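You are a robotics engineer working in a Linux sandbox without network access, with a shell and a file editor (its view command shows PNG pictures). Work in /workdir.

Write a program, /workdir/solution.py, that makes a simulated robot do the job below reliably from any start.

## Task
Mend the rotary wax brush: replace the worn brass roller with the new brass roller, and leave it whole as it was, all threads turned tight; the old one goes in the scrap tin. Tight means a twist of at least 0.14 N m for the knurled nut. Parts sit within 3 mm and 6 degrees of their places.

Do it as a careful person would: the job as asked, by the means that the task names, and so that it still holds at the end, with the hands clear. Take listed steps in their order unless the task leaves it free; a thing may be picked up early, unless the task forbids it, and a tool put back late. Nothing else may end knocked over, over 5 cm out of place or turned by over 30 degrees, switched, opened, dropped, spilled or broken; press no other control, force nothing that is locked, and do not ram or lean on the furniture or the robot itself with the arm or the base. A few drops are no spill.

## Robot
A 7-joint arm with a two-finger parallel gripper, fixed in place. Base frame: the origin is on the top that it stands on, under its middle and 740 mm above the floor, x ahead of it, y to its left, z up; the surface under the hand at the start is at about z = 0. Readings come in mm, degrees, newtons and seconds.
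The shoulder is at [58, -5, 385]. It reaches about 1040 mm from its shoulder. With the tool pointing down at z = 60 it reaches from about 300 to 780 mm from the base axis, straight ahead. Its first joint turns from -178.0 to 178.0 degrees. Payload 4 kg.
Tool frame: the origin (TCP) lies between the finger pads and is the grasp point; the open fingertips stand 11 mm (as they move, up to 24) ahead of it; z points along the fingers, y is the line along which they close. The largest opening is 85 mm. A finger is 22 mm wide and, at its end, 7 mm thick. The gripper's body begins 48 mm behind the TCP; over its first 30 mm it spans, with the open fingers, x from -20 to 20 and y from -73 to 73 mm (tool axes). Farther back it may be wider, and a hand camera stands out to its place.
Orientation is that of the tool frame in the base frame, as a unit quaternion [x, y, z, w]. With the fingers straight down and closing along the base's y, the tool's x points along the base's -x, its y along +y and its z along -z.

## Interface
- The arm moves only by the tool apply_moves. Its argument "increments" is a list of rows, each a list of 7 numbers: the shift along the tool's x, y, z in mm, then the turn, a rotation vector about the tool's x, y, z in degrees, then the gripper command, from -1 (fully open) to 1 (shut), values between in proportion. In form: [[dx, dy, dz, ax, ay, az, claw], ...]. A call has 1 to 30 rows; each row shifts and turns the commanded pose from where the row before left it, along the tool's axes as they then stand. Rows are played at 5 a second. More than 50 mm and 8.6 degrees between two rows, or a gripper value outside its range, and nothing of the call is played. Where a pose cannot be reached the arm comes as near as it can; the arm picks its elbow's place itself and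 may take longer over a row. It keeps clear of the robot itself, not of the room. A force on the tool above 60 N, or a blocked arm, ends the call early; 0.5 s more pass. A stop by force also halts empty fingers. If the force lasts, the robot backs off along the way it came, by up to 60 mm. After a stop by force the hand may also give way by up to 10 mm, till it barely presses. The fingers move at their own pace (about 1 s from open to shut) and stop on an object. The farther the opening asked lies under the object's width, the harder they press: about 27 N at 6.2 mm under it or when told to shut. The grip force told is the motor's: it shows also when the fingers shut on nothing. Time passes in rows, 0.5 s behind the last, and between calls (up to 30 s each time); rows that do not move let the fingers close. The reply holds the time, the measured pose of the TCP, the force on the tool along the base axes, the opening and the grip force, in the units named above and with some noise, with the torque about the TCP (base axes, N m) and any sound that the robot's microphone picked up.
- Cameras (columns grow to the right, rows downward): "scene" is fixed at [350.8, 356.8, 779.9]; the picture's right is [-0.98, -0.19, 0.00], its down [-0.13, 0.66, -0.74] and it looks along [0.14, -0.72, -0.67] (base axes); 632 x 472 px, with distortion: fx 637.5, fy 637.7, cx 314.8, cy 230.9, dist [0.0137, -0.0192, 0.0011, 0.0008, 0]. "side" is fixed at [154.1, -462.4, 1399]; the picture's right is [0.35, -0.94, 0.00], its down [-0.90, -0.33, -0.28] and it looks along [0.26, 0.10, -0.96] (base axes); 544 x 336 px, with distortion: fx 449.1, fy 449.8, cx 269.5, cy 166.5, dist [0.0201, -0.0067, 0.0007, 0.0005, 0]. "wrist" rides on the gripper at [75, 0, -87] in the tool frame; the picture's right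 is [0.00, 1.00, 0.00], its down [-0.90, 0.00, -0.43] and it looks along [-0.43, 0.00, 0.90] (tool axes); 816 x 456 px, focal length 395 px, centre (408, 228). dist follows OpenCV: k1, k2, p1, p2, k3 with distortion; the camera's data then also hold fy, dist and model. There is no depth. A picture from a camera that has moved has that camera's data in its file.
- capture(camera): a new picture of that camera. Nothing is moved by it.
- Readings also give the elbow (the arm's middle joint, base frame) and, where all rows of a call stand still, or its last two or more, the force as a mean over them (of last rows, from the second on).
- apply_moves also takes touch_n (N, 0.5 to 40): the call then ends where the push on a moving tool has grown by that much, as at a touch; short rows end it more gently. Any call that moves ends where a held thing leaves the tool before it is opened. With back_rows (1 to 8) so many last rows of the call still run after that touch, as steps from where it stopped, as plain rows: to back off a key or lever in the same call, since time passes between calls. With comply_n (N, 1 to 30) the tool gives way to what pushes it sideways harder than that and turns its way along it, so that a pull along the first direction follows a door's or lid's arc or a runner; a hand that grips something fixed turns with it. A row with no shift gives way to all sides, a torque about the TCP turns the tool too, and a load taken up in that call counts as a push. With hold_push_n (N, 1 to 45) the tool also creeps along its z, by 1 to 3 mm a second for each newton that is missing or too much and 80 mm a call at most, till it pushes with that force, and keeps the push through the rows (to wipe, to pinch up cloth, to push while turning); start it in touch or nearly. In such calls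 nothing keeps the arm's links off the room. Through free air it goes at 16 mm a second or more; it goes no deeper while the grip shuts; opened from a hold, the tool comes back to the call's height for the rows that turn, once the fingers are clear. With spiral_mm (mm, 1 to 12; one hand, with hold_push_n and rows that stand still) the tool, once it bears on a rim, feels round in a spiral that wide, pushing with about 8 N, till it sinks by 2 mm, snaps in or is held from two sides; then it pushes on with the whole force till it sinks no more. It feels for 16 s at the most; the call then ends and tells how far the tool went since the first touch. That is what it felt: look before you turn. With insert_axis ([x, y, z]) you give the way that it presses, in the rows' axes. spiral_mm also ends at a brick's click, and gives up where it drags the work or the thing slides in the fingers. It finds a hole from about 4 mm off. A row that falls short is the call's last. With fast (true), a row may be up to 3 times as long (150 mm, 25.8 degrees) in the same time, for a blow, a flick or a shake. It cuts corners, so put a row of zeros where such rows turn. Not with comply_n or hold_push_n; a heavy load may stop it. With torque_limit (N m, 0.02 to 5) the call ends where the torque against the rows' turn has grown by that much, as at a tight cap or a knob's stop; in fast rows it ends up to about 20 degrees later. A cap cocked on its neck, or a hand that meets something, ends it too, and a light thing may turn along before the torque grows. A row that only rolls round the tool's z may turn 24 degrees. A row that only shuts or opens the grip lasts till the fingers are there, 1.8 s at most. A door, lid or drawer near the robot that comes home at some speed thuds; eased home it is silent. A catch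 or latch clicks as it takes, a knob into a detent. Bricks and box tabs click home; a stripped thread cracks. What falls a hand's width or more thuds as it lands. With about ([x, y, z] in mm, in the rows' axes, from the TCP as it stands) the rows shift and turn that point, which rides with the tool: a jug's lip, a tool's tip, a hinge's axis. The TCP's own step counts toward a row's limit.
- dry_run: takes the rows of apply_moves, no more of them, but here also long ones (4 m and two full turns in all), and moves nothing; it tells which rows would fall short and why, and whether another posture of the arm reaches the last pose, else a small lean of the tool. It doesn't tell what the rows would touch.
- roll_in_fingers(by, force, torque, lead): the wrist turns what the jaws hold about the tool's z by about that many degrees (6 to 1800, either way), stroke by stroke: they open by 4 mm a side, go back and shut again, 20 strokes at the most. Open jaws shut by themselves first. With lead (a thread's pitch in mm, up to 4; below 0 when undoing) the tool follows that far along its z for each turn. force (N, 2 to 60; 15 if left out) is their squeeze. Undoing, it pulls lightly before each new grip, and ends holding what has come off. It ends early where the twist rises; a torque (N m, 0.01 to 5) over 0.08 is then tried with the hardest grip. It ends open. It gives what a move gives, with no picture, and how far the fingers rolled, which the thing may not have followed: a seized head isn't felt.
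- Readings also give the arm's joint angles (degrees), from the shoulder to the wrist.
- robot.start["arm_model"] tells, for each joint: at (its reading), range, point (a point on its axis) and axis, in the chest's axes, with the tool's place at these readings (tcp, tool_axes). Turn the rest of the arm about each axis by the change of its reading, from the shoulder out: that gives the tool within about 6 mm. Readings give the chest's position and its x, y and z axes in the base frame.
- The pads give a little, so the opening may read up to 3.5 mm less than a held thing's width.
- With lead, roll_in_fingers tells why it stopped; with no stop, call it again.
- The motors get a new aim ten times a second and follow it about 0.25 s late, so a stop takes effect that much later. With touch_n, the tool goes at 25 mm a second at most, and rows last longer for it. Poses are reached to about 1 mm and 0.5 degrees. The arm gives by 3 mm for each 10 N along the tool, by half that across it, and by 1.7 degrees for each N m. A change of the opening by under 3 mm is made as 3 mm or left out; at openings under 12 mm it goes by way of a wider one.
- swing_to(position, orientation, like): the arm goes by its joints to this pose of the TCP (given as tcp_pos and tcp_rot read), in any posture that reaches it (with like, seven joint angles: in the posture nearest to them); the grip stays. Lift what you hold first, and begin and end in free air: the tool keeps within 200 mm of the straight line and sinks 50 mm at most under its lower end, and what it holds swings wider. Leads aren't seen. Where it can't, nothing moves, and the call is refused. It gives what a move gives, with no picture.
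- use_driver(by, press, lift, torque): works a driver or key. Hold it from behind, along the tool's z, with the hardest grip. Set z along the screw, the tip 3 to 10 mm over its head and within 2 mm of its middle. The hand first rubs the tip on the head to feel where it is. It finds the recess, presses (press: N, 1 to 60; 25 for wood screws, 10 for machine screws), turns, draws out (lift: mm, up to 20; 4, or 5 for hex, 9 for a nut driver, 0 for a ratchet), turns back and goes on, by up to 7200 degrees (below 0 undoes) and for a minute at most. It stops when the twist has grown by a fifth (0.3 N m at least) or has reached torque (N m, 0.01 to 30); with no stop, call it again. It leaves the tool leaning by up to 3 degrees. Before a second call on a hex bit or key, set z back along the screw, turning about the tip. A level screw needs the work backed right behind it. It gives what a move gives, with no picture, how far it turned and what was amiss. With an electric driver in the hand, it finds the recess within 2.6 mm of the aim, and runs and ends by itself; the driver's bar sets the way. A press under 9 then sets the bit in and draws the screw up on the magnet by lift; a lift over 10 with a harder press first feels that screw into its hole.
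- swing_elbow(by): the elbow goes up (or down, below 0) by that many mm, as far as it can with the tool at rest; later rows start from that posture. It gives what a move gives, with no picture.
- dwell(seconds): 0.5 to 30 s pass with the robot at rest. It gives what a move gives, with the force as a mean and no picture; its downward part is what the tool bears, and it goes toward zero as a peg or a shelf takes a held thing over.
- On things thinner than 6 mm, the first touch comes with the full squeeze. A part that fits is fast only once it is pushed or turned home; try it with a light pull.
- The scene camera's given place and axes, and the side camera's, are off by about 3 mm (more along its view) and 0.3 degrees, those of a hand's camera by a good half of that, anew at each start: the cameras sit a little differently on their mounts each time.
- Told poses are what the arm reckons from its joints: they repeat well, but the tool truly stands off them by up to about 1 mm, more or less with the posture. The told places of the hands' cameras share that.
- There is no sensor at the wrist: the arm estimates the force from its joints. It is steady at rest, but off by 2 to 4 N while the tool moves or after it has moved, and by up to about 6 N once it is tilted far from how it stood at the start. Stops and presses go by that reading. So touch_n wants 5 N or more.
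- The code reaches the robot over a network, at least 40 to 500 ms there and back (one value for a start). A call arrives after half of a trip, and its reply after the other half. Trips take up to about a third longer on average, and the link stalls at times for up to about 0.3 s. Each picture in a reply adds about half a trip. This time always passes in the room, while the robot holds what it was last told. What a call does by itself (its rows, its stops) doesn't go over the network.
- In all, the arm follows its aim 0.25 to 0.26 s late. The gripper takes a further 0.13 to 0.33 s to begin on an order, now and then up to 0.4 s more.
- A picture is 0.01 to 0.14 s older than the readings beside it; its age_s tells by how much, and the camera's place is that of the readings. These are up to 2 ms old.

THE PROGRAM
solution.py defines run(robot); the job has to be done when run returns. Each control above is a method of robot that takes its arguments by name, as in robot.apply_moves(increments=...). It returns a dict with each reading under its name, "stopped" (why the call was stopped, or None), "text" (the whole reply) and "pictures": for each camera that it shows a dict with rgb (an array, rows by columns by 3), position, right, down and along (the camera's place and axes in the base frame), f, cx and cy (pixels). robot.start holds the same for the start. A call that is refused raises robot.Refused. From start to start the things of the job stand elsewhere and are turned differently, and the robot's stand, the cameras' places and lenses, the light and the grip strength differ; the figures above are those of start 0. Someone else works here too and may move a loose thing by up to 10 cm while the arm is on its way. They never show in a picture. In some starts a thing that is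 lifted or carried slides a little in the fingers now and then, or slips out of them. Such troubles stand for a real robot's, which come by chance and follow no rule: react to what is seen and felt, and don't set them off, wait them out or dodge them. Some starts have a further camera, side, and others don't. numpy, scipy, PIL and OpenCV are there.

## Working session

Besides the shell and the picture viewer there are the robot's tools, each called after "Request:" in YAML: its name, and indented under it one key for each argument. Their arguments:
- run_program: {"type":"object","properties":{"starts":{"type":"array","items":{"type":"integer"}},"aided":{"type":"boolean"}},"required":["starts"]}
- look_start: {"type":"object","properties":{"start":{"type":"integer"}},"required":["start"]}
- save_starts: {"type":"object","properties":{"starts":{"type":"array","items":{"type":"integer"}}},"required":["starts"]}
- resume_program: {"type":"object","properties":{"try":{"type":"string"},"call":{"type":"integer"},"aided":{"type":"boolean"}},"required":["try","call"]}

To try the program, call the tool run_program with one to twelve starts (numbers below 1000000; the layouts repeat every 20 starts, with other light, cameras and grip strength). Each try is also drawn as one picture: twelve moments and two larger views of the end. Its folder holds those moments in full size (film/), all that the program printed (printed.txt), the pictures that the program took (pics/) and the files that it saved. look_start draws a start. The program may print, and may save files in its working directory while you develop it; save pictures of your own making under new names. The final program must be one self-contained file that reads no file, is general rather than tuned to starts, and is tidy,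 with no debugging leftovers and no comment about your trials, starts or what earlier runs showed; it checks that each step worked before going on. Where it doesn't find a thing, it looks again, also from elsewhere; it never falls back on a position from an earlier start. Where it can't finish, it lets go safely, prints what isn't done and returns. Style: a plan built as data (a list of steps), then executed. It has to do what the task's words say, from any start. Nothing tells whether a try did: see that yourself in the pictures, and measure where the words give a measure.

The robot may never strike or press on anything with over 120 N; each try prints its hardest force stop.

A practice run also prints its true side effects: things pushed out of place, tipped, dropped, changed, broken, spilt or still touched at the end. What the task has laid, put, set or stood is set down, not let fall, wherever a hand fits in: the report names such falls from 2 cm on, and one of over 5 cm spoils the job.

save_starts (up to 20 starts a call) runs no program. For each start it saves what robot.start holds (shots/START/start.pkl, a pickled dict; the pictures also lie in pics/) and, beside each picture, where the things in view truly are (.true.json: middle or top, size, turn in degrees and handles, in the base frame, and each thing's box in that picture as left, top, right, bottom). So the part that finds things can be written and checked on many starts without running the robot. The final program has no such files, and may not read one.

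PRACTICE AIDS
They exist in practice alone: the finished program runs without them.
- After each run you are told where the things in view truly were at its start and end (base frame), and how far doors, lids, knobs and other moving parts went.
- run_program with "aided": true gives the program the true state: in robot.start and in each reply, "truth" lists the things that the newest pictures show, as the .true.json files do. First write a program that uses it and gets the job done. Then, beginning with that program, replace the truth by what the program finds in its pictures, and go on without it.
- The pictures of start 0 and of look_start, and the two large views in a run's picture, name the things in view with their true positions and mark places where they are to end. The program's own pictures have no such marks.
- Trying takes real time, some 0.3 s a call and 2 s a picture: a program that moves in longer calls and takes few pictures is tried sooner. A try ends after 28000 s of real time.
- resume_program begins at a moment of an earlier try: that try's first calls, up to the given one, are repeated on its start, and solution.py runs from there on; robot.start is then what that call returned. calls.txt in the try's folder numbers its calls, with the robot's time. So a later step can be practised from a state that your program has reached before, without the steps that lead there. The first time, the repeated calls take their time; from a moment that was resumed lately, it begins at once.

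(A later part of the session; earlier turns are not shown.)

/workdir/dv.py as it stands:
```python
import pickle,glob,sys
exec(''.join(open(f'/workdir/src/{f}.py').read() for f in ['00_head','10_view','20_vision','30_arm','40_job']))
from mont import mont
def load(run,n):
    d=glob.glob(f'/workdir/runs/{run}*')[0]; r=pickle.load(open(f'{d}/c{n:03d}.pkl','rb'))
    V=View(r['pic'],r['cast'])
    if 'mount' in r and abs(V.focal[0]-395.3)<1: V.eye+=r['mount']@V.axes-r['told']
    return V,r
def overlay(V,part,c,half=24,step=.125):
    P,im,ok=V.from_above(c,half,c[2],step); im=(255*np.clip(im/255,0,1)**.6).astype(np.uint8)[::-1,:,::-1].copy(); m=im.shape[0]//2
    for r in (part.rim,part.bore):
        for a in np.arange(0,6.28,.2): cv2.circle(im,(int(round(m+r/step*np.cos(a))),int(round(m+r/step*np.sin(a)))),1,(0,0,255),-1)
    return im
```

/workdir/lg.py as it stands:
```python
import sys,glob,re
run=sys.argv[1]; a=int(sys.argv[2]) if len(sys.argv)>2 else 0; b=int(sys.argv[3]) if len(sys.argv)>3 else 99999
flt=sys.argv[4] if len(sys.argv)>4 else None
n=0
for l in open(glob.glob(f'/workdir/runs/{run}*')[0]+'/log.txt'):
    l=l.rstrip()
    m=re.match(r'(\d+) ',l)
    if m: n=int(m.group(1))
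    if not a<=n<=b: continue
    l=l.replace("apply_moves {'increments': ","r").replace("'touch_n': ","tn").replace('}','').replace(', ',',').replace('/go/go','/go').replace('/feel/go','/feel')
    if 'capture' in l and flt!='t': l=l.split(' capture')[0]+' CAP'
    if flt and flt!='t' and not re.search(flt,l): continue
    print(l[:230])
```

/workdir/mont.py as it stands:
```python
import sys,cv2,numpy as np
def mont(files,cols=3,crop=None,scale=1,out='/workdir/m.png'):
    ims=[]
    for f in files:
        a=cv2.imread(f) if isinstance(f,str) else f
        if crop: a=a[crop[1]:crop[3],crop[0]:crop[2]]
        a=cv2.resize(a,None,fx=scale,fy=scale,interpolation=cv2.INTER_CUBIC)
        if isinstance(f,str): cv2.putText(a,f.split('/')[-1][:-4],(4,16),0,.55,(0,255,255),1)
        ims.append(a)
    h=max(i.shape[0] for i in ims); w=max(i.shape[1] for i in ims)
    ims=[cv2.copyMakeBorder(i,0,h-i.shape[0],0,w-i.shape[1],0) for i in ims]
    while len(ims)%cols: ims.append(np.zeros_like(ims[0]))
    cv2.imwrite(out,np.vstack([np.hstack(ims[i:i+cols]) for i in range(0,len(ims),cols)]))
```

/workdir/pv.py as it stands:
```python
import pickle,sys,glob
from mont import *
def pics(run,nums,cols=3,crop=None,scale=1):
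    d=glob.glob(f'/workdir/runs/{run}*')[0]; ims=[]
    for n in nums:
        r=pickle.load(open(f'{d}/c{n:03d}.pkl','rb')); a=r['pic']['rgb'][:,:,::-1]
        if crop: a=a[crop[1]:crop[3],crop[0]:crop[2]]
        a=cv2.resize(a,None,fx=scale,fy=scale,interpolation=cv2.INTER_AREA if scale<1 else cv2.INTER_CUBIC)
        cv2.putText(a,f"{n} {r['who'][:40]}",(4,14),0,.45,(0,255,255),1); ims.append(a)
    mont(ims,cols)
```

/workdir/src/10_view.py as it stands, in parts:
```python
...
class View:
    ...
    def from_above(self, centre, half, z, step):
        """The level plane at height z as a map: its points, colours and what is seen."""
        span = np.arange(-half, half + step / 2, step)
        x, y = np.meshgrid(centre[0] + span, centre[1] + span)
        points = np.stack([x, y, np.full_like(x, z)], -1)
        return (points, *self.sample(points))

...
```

```bash
cd /workdir; sed -i 's/print(l\[:230\])/print(re.sub(r" q\\[[^]]*\\]","",l)[:330] if flt=="long" or "roll_in" in l else l[:230])/; s/if flt and flt!=.t. and/if flt and flt not in("t","long") and/' lg.py; python3 lg.py 009 0 999 t | sed -E 's/ (new|spacer|nylon|collar|worn|handle|tin)\([^)]*\)//g' | grep -v trim; python3 -c "
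from pv import *
import glob
n=[int(f[-7:-4]) for f in sorted(glob.glob('runs/009*/c*.pkl'))]; print(n)
pics('009',n,4,crop=(208,130,608,456),scale=.9)"
```

```text
== pick up the nut (call 215)
216 t517.0 fetch/fingers r1 p[379.3,-284.9,224.7] F[-0.8,2.2,-0.3] Mz0.1 o46.3/0.0 q[-2,41,22,102,28,57,-129]
217 t518.0 fetch/travel/go r1 p[379.1,-284.9,262.0] F[-1.2,1.0,0.3] Mz0.22 o46.3/0.0 q[-2,37,22,101,28,61,-126]
218 t520.4 fetch/travel/go r9 p[502.9,-278.8,262.2] F[0.1,0.3,0.9] Mz-0.05 o46.3/0.0 q[-33,36,-1,83,1,61,-78]
219 t522.1 fetch/travel/go r5 p[503.4,-278.6,100.1] F[-0.3,1.6,1.1] Mz-0.04 o46.3/0.0 q[-33,50,-1,90,1,39,-78]
220 fetch/look capture wrist nut(502,-279,13,-116,0)
   # find_face knurled nut near [503.37,-278.7,20.0] -> [-0.04,0.54,-2.66]
221 t523.2 fetch/grip/go r1 p[503.7,-278.7,100.6] F[-0.2,1.5,1.1] Mz-0.02 o46.3/0.1 q[-33,50,-1,90,1,39,-78]
225 t529.0 fetch/grip/feel r14,tn7.0 p[503.1,-279.5,31.5] F[-0.2,1.4,1.4] Mz0.11 o46.3/0.1 q[-33,58,0,90,0,32,-78]
227 fetch/grip/look capture wrist nut(495,-309,13,-116,0) tin(516,-417,23,135
   # find_face knurled nut near [502.95,-279.31,20.0] -> [-7.78,-29.28,-0.65]
228 t531.1 fetch/grip/go r2 p[502.3,-278.7,100.0] F[-0.3,0.7,0.6] Mz-0.12 o46.3/0.1 q[-33,50,0,91,0,39,-77]
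229 t531.9 fetch/grip/fetch/fingers r1 p[502.6,-279.1,99.6] F[-0.3,0.7,0.7] Mz-0.11 o46.3/0.0 q[-33,50,0,91,0,39,-77]
230 t534.2 fetch/grip/fetch/travel/go r5 p[501.8,-279.8,261.2] F[-0.3,0.7,0.7] Mz-0.08 o46.3/0.0 q[-33,36,0,83,0,60,-77]
231 t535.0 fetch/grip/fetch/travel/go r1 p[501.8,-279.8,261.3] F[-0.3,0.7,0.8] Mz-0.09 o46.3/0.0 q[-33,36,0,83,0,60,-77]
232 t537.4 fetch/grip/fetch/travel/go r5 p[502.3,-279.3,100.3] F[-0.1,1.3,1.4] Mz-0.04 o46.3/0.0 q[-33,50,0,91,0,39,-77]
233 fetch/grip/fetch/look capture wrist nut(495,-309,13,-116,0) tin(516,-417,
   # find_face knurled nut near [502.95,-279.31,20.0] -> [-7.52,-29.19,-0.25]
234 t538.5 fetch/grip/fetch/fetch/fingers r1 p[502.2,-279.2,100.2] F[-0.4,1.4,1.2] Mz-0.03 o46.3/0.1 q[-33,50,0,91,0,39,-77]
235 t540.8 fetch/grip/fetch/fetch/travel/go r5 p[502.0,-280.1,261.3] F[-0.2,0.2,0.5] Mz-0.03 o46.3/0.1 q[-33,36,0,83,0,60,-77]
236 t542.8 fetch/grip/fetch/fetch/travel/go r6 p[494.7,-309.1,261.1] F[-0.2,1.8,1.3] Mz-0.1 o46.3/0.0 q[-42,38,-11,80,8,62,-40]
237 t545.1 fetch/grip/fetch/fetch/travel/go r5 p[495.0,-309.5,100.4] F[0.2,1.1,1.3] Mz-0.06 o46.3/0.0 q[-41,52,-9,88,10,41,-43]
238 fetch/grip/fetch/fetch/look capture wrist nut(495,-309,13,-116,0) tin(516
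   # find_face knurled nut near [495.4,-308.56,20.0] -> [-0.61,0.21,-0.38]
239 t546.2 fetch/grip/fetch/fetch/grip/go r1 p[495.0,-309.5,100.3] F[0.2,1.1,1.2] Mz-0.04 o46.3/0.0 q[-41,52,-9,88,10,41,-43]
241 t550.4 fetch/grip/fetch/fetch/grip/feel r14,tn7.0 p[494.7,-307.7,31.1] F[-0.1,1.1,1.5] Mz0.07 o46.3/0.0 q[-40,59,-7,88,11,34,-43]
245 fetch/grip/fetch/fetch/grip/look capture wrist nut(495,-309,13,-116,0) handle
   # find_face knurled nut near [494.84,-308.51,20.0] -> [-0.07,0.1,-0.47]
246 t554.5 fetch/grip/fetch/fetch/grip/fingers r1 p[495.2,-308.6,30.9] F[-0.8,1.6,1.0] Mz0.02 o29.6/35.0 q[-40,59,-7,87,11,34,-43]
247 t555.6 fetch/grip/fetch/fetch/go r2 p[495.0,-308.6,46.3] F[0.2,1.4,1.2] Mz-0.24 o29.6/34.8 q[-40,58,-7,88,10,35,-43]
248 t556.6 fetch/go r2 p[495.0,-309.1,60.9] F[0.4,1.2,0.4] Mz-0.2 o29.6/35.0 q[-40,56,-7,88,10,37,-42]
   # axis [375.29,-289.83,0.0] mount [-1.38,-1.02,-0.5] flats 16.34 {'worn b': [509.0,-421.7,9.0]
== screw the nut tight (call 248)
249 t559.2 screw_on/travel/go r6 p[493.9,-308.9,260.9] F[0.4,0.0,0.5] Mz0.01 o29.6/35.0 q[-42,38,-12,80,8,62,-41]
250 t560.8 screw_on/travel/go r5 p[374.6,-289.9,260.2] F[-0.4,1.1,0.6] Mz-0.14 o29.6/34.8 q[-57,27,-20,102,11,53,-5]
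251 t561.8 screw_on/travel/go r1 p[375.2,-289.9,232.4] F[-0.2,0.3,1.5] Mz-0.15 o29.6/35.2 q[-56,30,-19,104,12,48,-6]
252 screw_on/see_held/look capture wrist nut(375,-290,214,-83,1) tin(516,-417
   # find_face knurled nut near [374.85,-290.02,221.5] -> [-0.1,1.18,-1.21]
253 t563.5 screw_on/go r1 p[374.0,-290.7,226.2] F[-0.1,0.6,1.8] Mz-0.08 o29.6/34.8 q[-56,30,-19,105,12,47,-6]
257 t568.6 screw_on/feel r12,tn6.0 p[374.8,-290.4,216.7] F[-1.0,0.0,1.5] Mz0.12 o29.6/40.7 q[-57,31,-20,105,14,46,-8] ['stopped in row 10: TOUCH']
258 screw_on/look capture wrist nut(375,-290,199,-83,0) tin(516,-417,23,135,0
259 t634.5 screw_on/roll roll_in_fingers {'by': 1800,'force': 20,'torque': 0.25,'lead': 1.25 p[375.0,-289.4,213.8] F[-0.2,0.5,1.2] Mz0.0 o44.5/0.1 ['fingers rolled: 940.0','strokes: 6']
260 screw_on/look capture wrist nut(375,-290,195,58,0)
261 t635.5 screw_on/go r1 p[375.1,-289.7,213.8] F[-0.2,0.2,1.2] Mz0.13 o44.5/0.1 q[-1,45,67,108,-48,61,-170]
262 t695.6 screw_on/roll roll_in_fingers {'by': 1800,'force': 20,'torque': 0.25,'lead': 1.25 p[375.0,-290.0,211.6] F[0.1,1.8,0.3] Mz-0.07 o44.5/0.0 ['fingers rolled: 720.0','strokes: 5']
263 screw_on/look capture wrist nut(375,-290,193,58,0)
264 t696.6 screw_on/go r1 p[374.8,-290.1,211.6] F[0.2,1.4,0.4] Mz-0.04 o44.5/0.0 q[-1,46,68,108,-49,62,-169]
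265 t750.9 screw_on/roll roll_in_fingers {'by': 1800,'force': 20,'torque': 0.25,'lead': 1.25 p[374.6,-289.3,210.0] F[0.1,0.8,1.4] Mz-0.1 o44.5/0.1 ['fingers rolled: 477.0','strokes: 5','stopped: the twist at the wrist rose to the torque asked for']
266 screw_on/look capture wrist nut(375,-290,191,-83,0) tin(516,-417,23,135,0
   # axis [375.29,-289.83,0.0] mount [-1.38,-1.02,-0.5] flats 16.34 {'worn b': [509.0,-421.7,9.0]
== take the hand away (call 266)
267 t753.4 withdraw/go r8 p[374.2,-289.2,322.4] F[-0.4,0.7,1.7] Mz-0.15 o44.5/0.0 q[-7,26,52,99,-23,66,-100]
268 withdraw/look capture wrist nut(375,-290,191,-83,0) tin(516,-417,23,135,0
   # axis [375.29,-289.83,0.0] mount [-1.38,-1.02,-0.5] flats 16.34 {'worn b': [509.0,-421.7,9.0]
[220, 227, 233, 238, 245, 252, 258, 260, 263, 266, 268]
```

View /workdir/m.png

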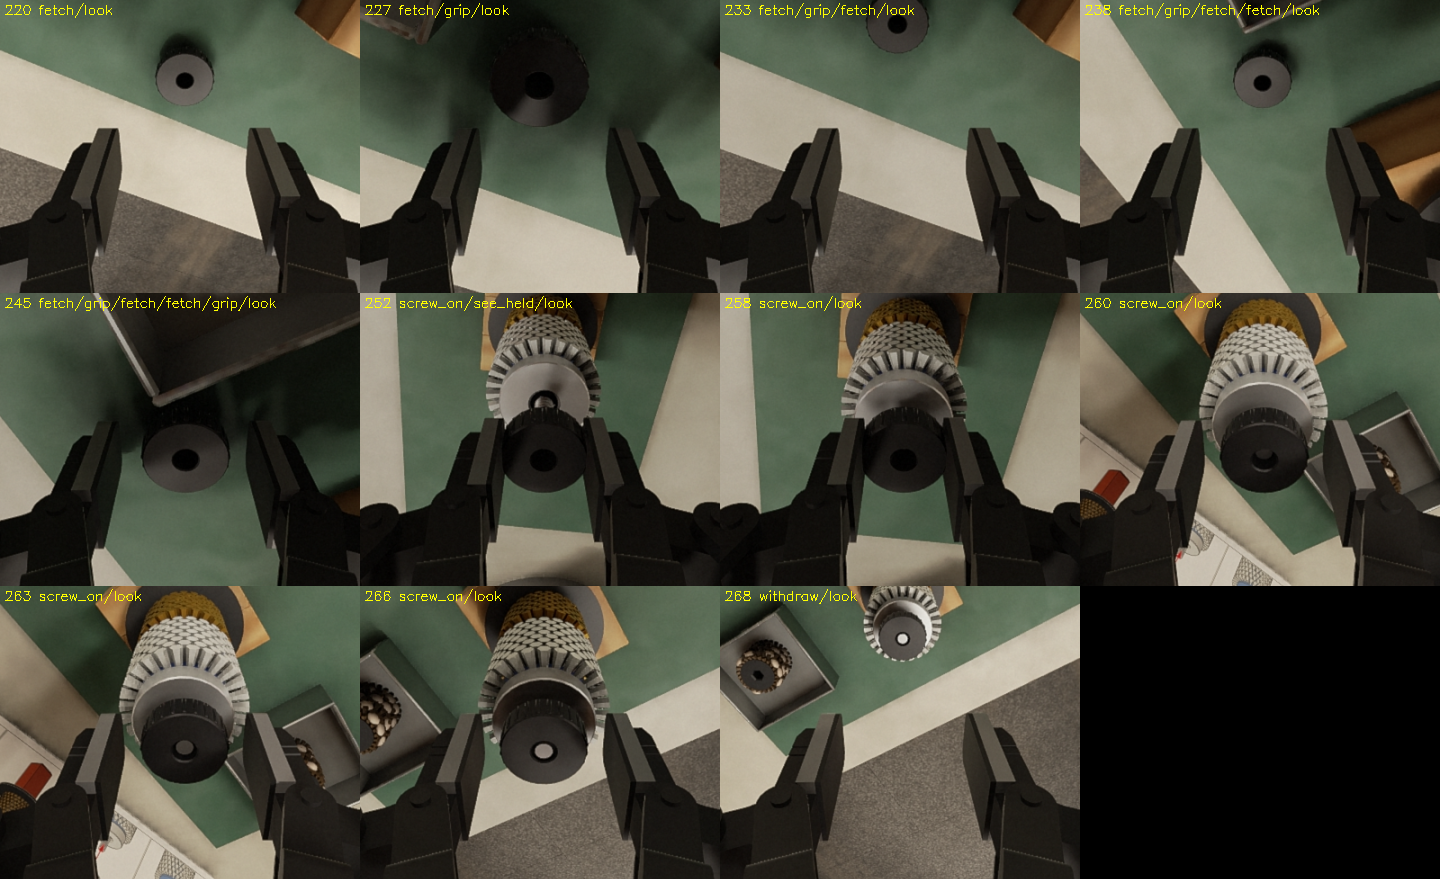

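```bash
cd /workdir && cat > solution.py <<'E'
import numpy as np
def run(robot):
    def mv(rows,**k):
        r=robot.apply_moves(increments=rows,**k); return r
    def show(tag,r):
        ex=[l for l in r['text'].split('\n') if not l.startswith(('t:', 'tcp_', 'ft_force', 'moment', 'opening', 'grasp_force', 'joint angles', 'elbow', 'chest', 'joints allow', 'mean force', 'stops so far'))]
        n=[ (x['yaw'],x['centre'][2]) for x in r.get('truth') or [] if x['name'] in('knurled nut','brush handle')]
        print(tag,r['moment'],r['joint angles'][6],r['opening'],r['grasp_force'],n,ex)
    show('open',mv([[0,0,0,0,0,0,0.0]]))
    show('shut',mv([[0,0,0,0,0,0,1.0]]))
    for i in range(14):
        mv([[0,0,0,0,0,-1,1.0]]); robot.capture(camera='wrist'); show(f'undo {i}',robot.dwell(seconds=0.5))
    for i in range(26):
        mv([[0,0,0,0,0,1,1.0]]); robot.capture(camera='wrist'); show(f'do {i}',robot.dwell(seconds=0.5))
    show('open',mv([[0,0,0,0,0,0,-0.1]]))
    for tq in (0.4,0.7,1.2,2.5):
        r=robot.roll_in_fingers(by=90,force=20,torque=tq,lead=1.25); robot.capture(camera='wrist'); show(f'roll {tq}',r); show('',robot.dwell(seconds=0.5))
E
```

```text
(no output)
```

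Request:
resume_program:
  try: "009_start6"
  call: 266
  aided: true

```text
start 6: the program ran to its end; ended at 912 s after 135 calls; force stops 0; side effects: none; picture: runs/010_start6/film.png
truly, at the start (base frame, mm): new brass roller middle [310.0, -141.0, 27.0], turned 145.0 degrees; brush spacer middle [375.0, -290.0, 123.0], turned 135.0 degrees; nylon roller middle [375.0, -290.0, 151.0], turned 135.0 degrees; clamp collar middle [375.0, -290.0, 178.0], turned 135.0 degrees; knurled nut middle [375.0, -290.0, 191.0], turned 135.0 degrees; worn brass roller middle [375.0, -290.0, 95.0], turned 135.0 degrees; scrap tin top [516.0, -417.0, 9.0], turned 135.0 degrees; brush handle middle [375.0, -290.0, 102.0], turned 135.0 degrees; brush work board middle [375.0, -290.0, 27.0], turned 135.0 degrees; scrap tin middle [516.0, -417.0, 23.0], turned 135.0 degrees; wax brush leaflet middle [258.0, -579.0, 133.0], turned 144.0 degrees
truly, at the end (base frame, mm): new brass roller middle [375.0, -290.0, 95.0], turned 75.0 degrees; brush spacer middle [375.0, -290.0, 123.0], turned 138.0 degrees; nylon roller middle [375.0, -290.0, 151.0], turned 136.0 degrees; clamp collar middle [374.0, -290.0, 178.0], turned 117.0 degrees; knurled nut middle [375.0, -290.0, 191.0], turned -85.0 degrees; worn brass roller middle [508.0, -422.0, 31.0], turned 136.0 degrees; scrap tin top [516.0, -417.0, 9.0], turned 135.0 degrees; brush handle middle [375.0, -290.0, 102.0], turned 133.0 degrees; brush work board middle [375.0, -290.0, 27.0], turned 135.0 degrees; scrap tin middle [516.0, -417.0, 23.0], turned 135.0 degrees; wax brush leaflet middle [258.0, -579.0, 133.0], turned 144.0 degrees
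7 [(-77.0, 191.0), (133.0, 102.0)] []
do 6 [-0.09, 0.0, 0.06] -85.7 29.9 44.0 [(-78.0, 191.0), (133.0, 102.0)] []
do 7 [-0.12, -0.04, 0.06] -86.6 29.9 43.6 [(-79.0, 191.0), (133.0, 102.0)] []
do 8 [-0.11, 0.0, 0.06] -87.6 29.9 43.4 [(-80.0, 191.0), (133.0, 102.0)] []
do 9 [-0.09, 0.05, 0.01] -88.0 29.9 43.3 [(-80.0, 191.0), (133.0, 102.0)] []
do 10 [-0.05, 0.03, 0.02] -89.1 29.9 43.5 [(-81.0, 191.0), (133.0, 102.0)] []
do 11 [-0.02, 0.03, 0.08] -89.7 29.9 43.7 [(-82.0, 191.0), (133.0, 102.0)] []
do 12 [-0.03, 0.09, 0.08] -90.7 29.9 43.9 [(-83.0, 191.0), (133.0, 102.0)] []
do 13 [0.05, 0.07, 0.12] -91.2 29.9 43.8 [(-84.0, 191.0), (133.0, 102.0)] []
do 14 [0.1, 0.02, 0.16] -92.2 29.9 44.0 [(-84.0, 191.0), (134.0, 102.0)] []
do 15 [0.16, 0.1, 0.21] -92.8 29.9 44.0 [(-85.0, 191.0), (134.0, 102.0)] []
do 16 [0.17, 0.16, 0.35] -93.8 29.9 44.1 [(-85.0, 191.0), (133.0, 102.0)] []
do 17 [-0.13, -0.06, 0.23] -94.5 29.9 43.8 [(-85.0, 191.0), (133.0, 102.0)] []
do 18 [-0.18, -0.06, 0.35] -95.1 29.9 44.1 [(-85.0, 191.0), (133.0, 102.0)] []
do 19 [-0.2, -0.06, 0.27] -96.2 29.9 43.9 [(-85.0, 191.0), (133.0, 102.0)] []
do 20 [-0.16, -0.03, 0.26] -96.9 29.9 43.8 [(-85.0, 191.0), (133.0, 102.0)] []
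do 21 [-0.13, 0.02, 0.21] -97.8 29.6 43.7 [(-85.0, 191.0), (133.0, 102.0)] []
do 22 [-0.14, 0.03, 0.29] -98.0 29.6 44.2 [(-85.0, 191.0), (133.0, 102.0)] []
do 23 [-0.19, -0.05, 0.32] -98.8 29.6 43.9 [(-85.0, 191.0), (133.0, 102.0)] []
do 24 [-0.03, 0.04, 0.35] -99.7 29.6 43.5 [(-85.0, 191.0), (133.0, 102.0)] []
do 25 [0.05, 0.09, 0.31] -100.4 29.6 43.8 [(-85.0, 191.0), (133.0, 102.0)] []
open [-0.23, 0.01, -0.15] -101.4 46.3 0.2 [(-85.0, 191.0), (133.0, 102.0)] []
roll 0.4 [-0.2, 0.03, -0.03] -105.6 44.5 0.1 [(-81.0, 191.0), (137.0, 102.0)] ['fingers rolled: 2.0', 'strokes: 2', 'stopped: the twist at the wrist rose to the torque asked for']
 [-0.21, 0.04, -0.02] -105.6 44.5 0.1 [(-81.0, 191.0), (137.0, 102.0)] []
roll 0.7 [-0.26, -0.07, -0.03] -129.5 44.5 0.1 [(-85.0, 191.0), (133.0, 102.0)] ['fingers rolled: 90.0', 'strokes: 2']
 [-0.24, -0.1, -0.02] -129.5 44.5 0.0 [(-85.0, 191.0), (133.0, 102.0)] []
roll 1.2 [-0.05, -0.06, -0.17] -154.7 44.7 0.0 [(-85.0, 191.0), (133.0, 102.0)] ['fingers rolled: 90.0', 'strokes: 2']
 [-0.03, -0.08, -0.18] -154.7 44.7 0.1 [(-85.0, 191.0), (133.0, 102.0)] []
roll 2.5 [0.04, 0.16, -0.14] -129.0 44.5 0.1 [(-85.0, 191.0), (133.0, 102.0)] ['fingers rolled: 90.0', 'strokes: 2']
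 [0.01, 0.17, -0.14] -129.0 44.5 0.0 [(-85.0, 191.0), (133.0, 102.0)] []
```

```bash
cd /workdir && head -24 runs/010_start6/printed.txt
```

```text
open [-0.11, -0.05, -0.13] -91.6 41.6 0.1 [(-83.0, 191.0), (136.0, 102.0)] []
shut [-0.11, -0.04, -0.12] -91.6 29.9 43.3 [(-83.0, 191.0), (136.0, 102.0)] []
undo 0 [-0.08, -0.05, -0.18] -90.9 29.9 43.7 [(-82.0, 191.0), (137.0, 102.0)] []
undo 1 [-0.21, -0.06, -0.2] -90.3 29.9 43.5 [(-81.0, 191.0), (137.0, 102.0)] []
undo 2 [-0.19, -0.05, -0.19] -89.3 29.9 44.1 [(-80.0, 191.0), (137.0, 102.0)] []
undo 3 [-0.24, 0.02, -0.2] -88.7 29.9 44.2 [(-80.0, 191.0), (137.0, 102.0)] []
undo 4 [-0.35, -0.02, -0.23] -87.6 29.9 43.7 [(-79.0, 191.0), (137.0, 102.0)] []
undo 5 [-0.3, -0.03, -0.21] -87.0 29.9 44.2 [(-79.0, 191.0), (137.0, 102.0)] []
undo 6 [-0.29, 0.0, -0.08] -85.9 29.9 43.9 [(-77.0, 191.0), (137.0, 102.0)] []
undo 7 [-0.31, -0.08, -0.19] -85.6 29.9 43.8 [(-77.0, 191.0), (137.0, 102.0)] []
undo 8 [-0.32, 0.06, -0.08] -84.6 29.9 43.7 [(-76.0, 191.0), (137.0, 102.0)] []
undo 9 [-0.38, 0.04, -0.14] -83.7 29.9 44.2 [(-75.0, 191.0), (137.0, 102.0)] []
undo 10 [-0.4, 0.03, -0.14] -82.8 29.9 44.0 [(-74.0, 191.0), (137.0, 102.0)] []
undo 11 [-0.33, -0.06, -0.25] -82.2 29.9 43.7 [(-74.0, 191.0), (137.0, 102.0)] []
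undo 12 [-0.41, -0.07, -0.17] -81.1 29.9 43.9 [(-73.0, 191.0), (137.0, 102.0)] []
undo 13 [-0.37, -0.07, -0.23] -80.6 29.9 43.4 [(-72.0, 191.0), (137.0, 102.0)] []
do 0 [-0.5, -0.08, -0.04] -80.8 29.9 43.8 [(-72.0, 191.0), (136.0, 102.0)] []
do 1 [-0.29, 0.03, 0.02] -81.6 29.9 43.7 [(-73.0, 191.0), (135.0, 102.0)] []
do 2 [-0.28, 0.0, 0.01] -82.4 29.9 43.0 [(-74.0, 191.0), (134.0, 102.0)] []
do 3 [-0.24, -0.04, 0.04] -83.2 29.9 43.6 [(-75.0, 191.0), (133.0, 102.0)] []
do 4 [-0.17, 0.06, 0.09] -83.9 29.9 43.5 [(-76.0, 191.0), (133.0, 102.0)] []
do 5 [-0.22, 0.02, 0.12] -85.0 29.9 43.7 [(-77.0, 191.0), (133.0, 102.0)] []
do 6 [-0.09, 0.0, 0.06] -85.7 29.9 44.0 [(-78.0, 191.0), (133.0, 102.0)] []
do 7 [-0.12, -0.04, 0.06] -86.6 29.9 43.6 [(-79.0, 191.0), (133.0, 102.0)] []
```

```bash
cd /workdir && cat > solution.py <<'E'
import numpy as np
def run(robot):
    def mv(a,c,n=1): return robot.apply_moves(increments=[[0,0,0,0,0,a,c]]*n)
    def series(a,c,n):
        out=[]
        for i in range(n):
            mv(a,c); out.append(robot.dwell(seconds=0.5)['moment'][2])
        return out
    def rel():
        t={x['name']:x for x in robot.capture(camera='wrist')['truth']}
        return t['knurled nut']['yaw'],t.get('brush handle',{}).get('yaw')
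    mv(0,-.1)
    print('free +',series(1,-.1,8)); print('free -',series(-1,-.1,8))
    print('rest',[robot.dwell(seconds=0.5)['moment'][2] for i in range(6)])
    for tq in (0.12,0.25,0.33,0.8):
        mv(0,1); mv(-10,1,3)
        r=robot.roll_in_fingers(by=70,force=20,torque=tq,lead=1.25); print(tq,r['text'].split('\n')[-3:],rel())
        mv(0,-.1); print('  free -',series(-1,-.1,4)); mv(0,1)
        print('  undo',series(-1,1,12),rel())
        print('  redo',series(1,1,20),rel())
E
```

```text
(no output)
```

Request:
resume_program:
  try: "009_start6"
  call: 266
  aided: true

```text
start 6: the program ran to its end; ended at 1133 s after 359 calls; force stops 0; side effects: rb nut is still touched; picture: runs/011_start6/film.png
truly, at the start (base frame, mm): new brass roller middle [310.0, -141.0, 27.0], turned 145.0 degrees; brush spacer middle [375.0, -290.0, 123.0], turned 135.0 degrees; nylon roller middle [375.0, -290.0, 151.0], turned 135.0 degrees; clamp collar middle [375.0, -290.0, 178.0], turned 135.0 degrees; knurled nut middle [375.0, -290.0, 191.0], turned 135.0 degrees; worn brass roller middle [375.0, -290.0, 95.0], turned 135.0 degrees; scrap tin top [516.0, -417.0, 9.0], turned 135.0 degrees; brush handle middle [375.0, -290.0, 102.0], turned 135.0 degrees; brush work board middle [375.0, -290.0, 27.0], turned 135.0 degrees; scrap tin middle [516.0, -417.0, 23.0], turned 135.0 degrees; wax brush leaflet middle [258.0, -579.0, 133.0], turned 144.0 degrees
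truly, at the end (base frame, mm): new brass roller middle [375.0, -290.0, 95.0], turned 75.0 degrees; brush spacer middle [375.0, -290.0, 123.0], turned 138.0 degrees; nylon roller middle [375.0, -290.0, 151.0], turned 136.0 degrees; clamp collar middle [374.0, -290.0, 178.0], turned 117.0 degrees; knurled nut middle [375.0, -290.0, 191.0], turned -85.0 degrees; worn brass roller middle [508.0, -422.0, 31.0], turned 136.0 degrees; scrap tin top [516.0, -417.0, 9.0], turned 135.0 degrees; brush handle middle [375.0, -290.0, 102.0], turned 133.0 degrees; brush work board middle [375.0, -290.0, 27.0], turned 135.0 degrees; scrap tin middle [516.0, -417.0, 23.0], turned 135.0 degrees; wax brush leaflet middle [258.0, -579.0, 133.0], turned 144.0 degrees
free + [-0.08, 0.0, 0.01, -0.09, -0.07, -0.06, -0.13, 0.01]
free - [-0.12, -0.04, -0.03, -0.04, -0.07, -0.1, -0.11, -0.09]
rest [-0.09, -0.1, -0.08, -0.08, -0.1, -0.1]
0.12 ['fingers rolled: 12.0', 'strokes: 2', 'stopped: the twist at the wrist rose to the torque asked for'] (-73.0, 137.0)
  free - [0.01, -0.03, -0.06, -0.04]
  undo [-0.21, -0.19, -0.21, -0.18, -0.17, -0.21, -0.17, -0.07, -0.05, -0.08, -0.04, -0.03] (-61.0, 136.0)
  redo [0.04, -0.01, 0.08, 0.1, 0.04, 0.03, 0.0, 0.07, 0.06, 0.08, 0.02, 0.03, 0.02, 0.07, 0.07, 0.17, 0.09, 0.01, 0.05, 0.08] (-78.0, 134.0)
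0.25 ['fingers rolled: 22.0', 'strokes: 2', 'stopped: the twist at the wrist rose to the torque asked for'] (-83.0, 136.0)
  free - [-0.07, -0.19, -0.15, -0.05]
  undo [-0.29, -0.28, -0.32, -0.29, -0.24, -0.37, -0.37, -0.29, -0.31, -0.27, -0.26, -0.16] (-72.0, 136.0)
  redo [-0.06, -0.01, 0.03, 0.04, 0.15, 0.15, 0.1, 0.19, 0.1, 0.15, 0.14, 0.14, 0.21, 0.19, 0.17, 0.1, 0.26, 0.31, 0.28, 0.29] (-85.0, 133.0)
0.33 ['fingers rolled: 21.0', 'strokes: 2', 'stopped: the twist at the wrist rose to the torque asked for'] (-82.0, 137.0)
  free - [-0.16, -0.1, -0.13, -0.12]
  undo [-0.36, -0.2, -0.27, -0.32, -0.41, -0.4, -0.42, -0.38, -0.31, -0.25, -0.26, -0.26] (-70.0, 137.0)
  redo [-0.08, -0.05, -0.04, 0.08, 0.14, 0.18, 0.15, 0.2, 0.21, 0.07, 0.01, 0.11, 0.05, 0.11, 0.09, 0.08, 0.1, 0.22, 0.34, 0.42] (-85.0, 133.0)
0.8 ['chest axes: [[1.0, 0.0, 0.0], [0.0, 1.0, 0.0], [0.0, 0.0, 1.0]]', 'fingers rolled: 70.0', 'strokes: 2'] (-85.0, 133.0)
  free - [-0.05, -0.03, 0.02, -0.04]
  undo [-0.09, -0.1, -0.09, -0.27, -0.26, -0.22, -0.23, -0.36, -0.38, -0.26, -0.29, -0.35] (-75.0, 137.0)
  redo [-0.16, -0.08, -0.01, 0.01, 0.09, 0.05, 0.1, 0.11, 0.15, 0.04, 0.11, 0.12, 0.32, 0.19, 0.29, 0.27, 0.24, 0.24, 0.26, 0.23] (-85.0, 133.0)
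```

```bash
cat /workdir/runs/011*/printed.txt | cut -c1-400
```

```text
free + [-0.08, 0.0, 0.01, -0.09, -0.07, -0.06, -0.13, 0.01]
free - [-0.12, -0.04, -0.03, -0.04, -0.07, -0.1, -0.11, -0.09]
rest [-0.09, -0.1, -0.08, -0.08, -0.1, -0.1]
0.12 ['fingers rolled: 12.0', 'strokes: 2', 'stopped: the twist at the wrist rose to the torque asked for'] (-73.0, 137.0)
  free - [0.01, -0.03, -0.06, -0.04]
  undo [-0.21, -0.19, -0.21, -0.18, -0.17, -0.21, -0.17, -0.07, -0.05, -0.08, -0.04, -0.03] (-61.0, 136.0)
  redo [0.04, -0.01, 0.08, 0.1, 0.04, 0.03, 0.0, 0.07, 0.06, 0.08, 0.02, 0.03, 0.02, 0.07, 0.07, 0.17, 0.09, 0.01, 0.05, 0.08] (-78.0, 134.0)
0.25 ['fingers rolled: 22.0', 'strokes: 2', 'stopped: the twist at the wrist rose to the torque asked for'] (-83.0, 136.0)
  free - [-0.07, -0.19, -0.15, -0.05]
  undo [-0.29, -0.28, -0.32, -0.29, -0.24, -0.37, -0.37, -0.29, -0.31, -0.27, -0.26, -0.16] (-72.0, 136.0)
  redo [-0.06, -0.01, 0.03, 0.04, 0.15, 0.15, 0.1, 0.19, 0.1, 0.15, 0.14, 0.14, 0.21, 0.19, 0.17, 0.1, 0.26, 0.31, 0.28, 0.29] (-85.0, 133.0)
0.33 ['fingers rolled: 21.0', 'strokes: 2', 'stopped: the twist at the wrist rose to the torque asked for'] (-82.0, 137.0)
  free - [-0.16, -0.1, -0.13, -0.12]
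  undo [-0.36, -0.2, -0.27, -0.32, -0.41, -0.4, -0.42, -0.38, -0.31, -0.25, -0.26, -0.26] (-70.0, 137.0)
  redo [-0.08, -0.05, -0.04, 0.08, 0.14, 0.18, 0.15, 0.2, 0.21, 0.07, 0.01, 0.11, 0.05, 0.11, 0.09, 0.08, 0.1, 0.22, 0.34, 0.42] (-85.0, 133.0)
0.8 ['chest axes: [[1.0, 0.0, 0.0], [0.0, 1.0, 0.0], [0.0, 0.0, 1.0]]', 'fingers rolled: 70.0', 'strokes: 2'] (-85.0, 133.0)
  free - [-0.05, -0.03, 0.02, -0.04]
  undo [-0.09, -0.1, -0.09, -0.27, -0.26, -0.22, -0.23, -0.36, -0.38, -0.26, -0.29, -0.35] (-75.0, 137.0)
  redo [-0.16, -0.08, -0.01, 0.01, 0.09, 0.05, 0.1, 0.11, 0.15, 0.04, 0.11, 0.12, 0.32, 0.19, 0.29, 0.27, 0.24, 0.24, 0.26, 0.23] (-85.0, 133.0)
```

```bash
cd /workdir && cat > t1.py <<'E'
from dv import *
ims=[]
ax=np.array([375.29,-289.83,198.])
for n in (126,153,177,207,135,160,186,215,57,75,94,39):
    V,r=load('008',n)
    P,im,ok=V.from_above(ax,12,198,.07); im=(255*np.clip(im/255,0,1)**.6).astype(np.uint8)[::-1,:,::-1].copy(); m=im.shape[0]//2
    for a in np.arange(0,6.28,.2): cv2.circle(im,(int(round(m+4/.07*np.cos(a))),int(round(m+4/.07*np.sin(a)))),1,(0,0,255),-1)
    cv2.putText(im,f"{n} {np.round(V.eye-ax,1)}",(4,14),0,.45,(0,255,255),1); ims.append(im)
mont(ims,4)
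E
python3 t1.py
```

```text
(no output)
```

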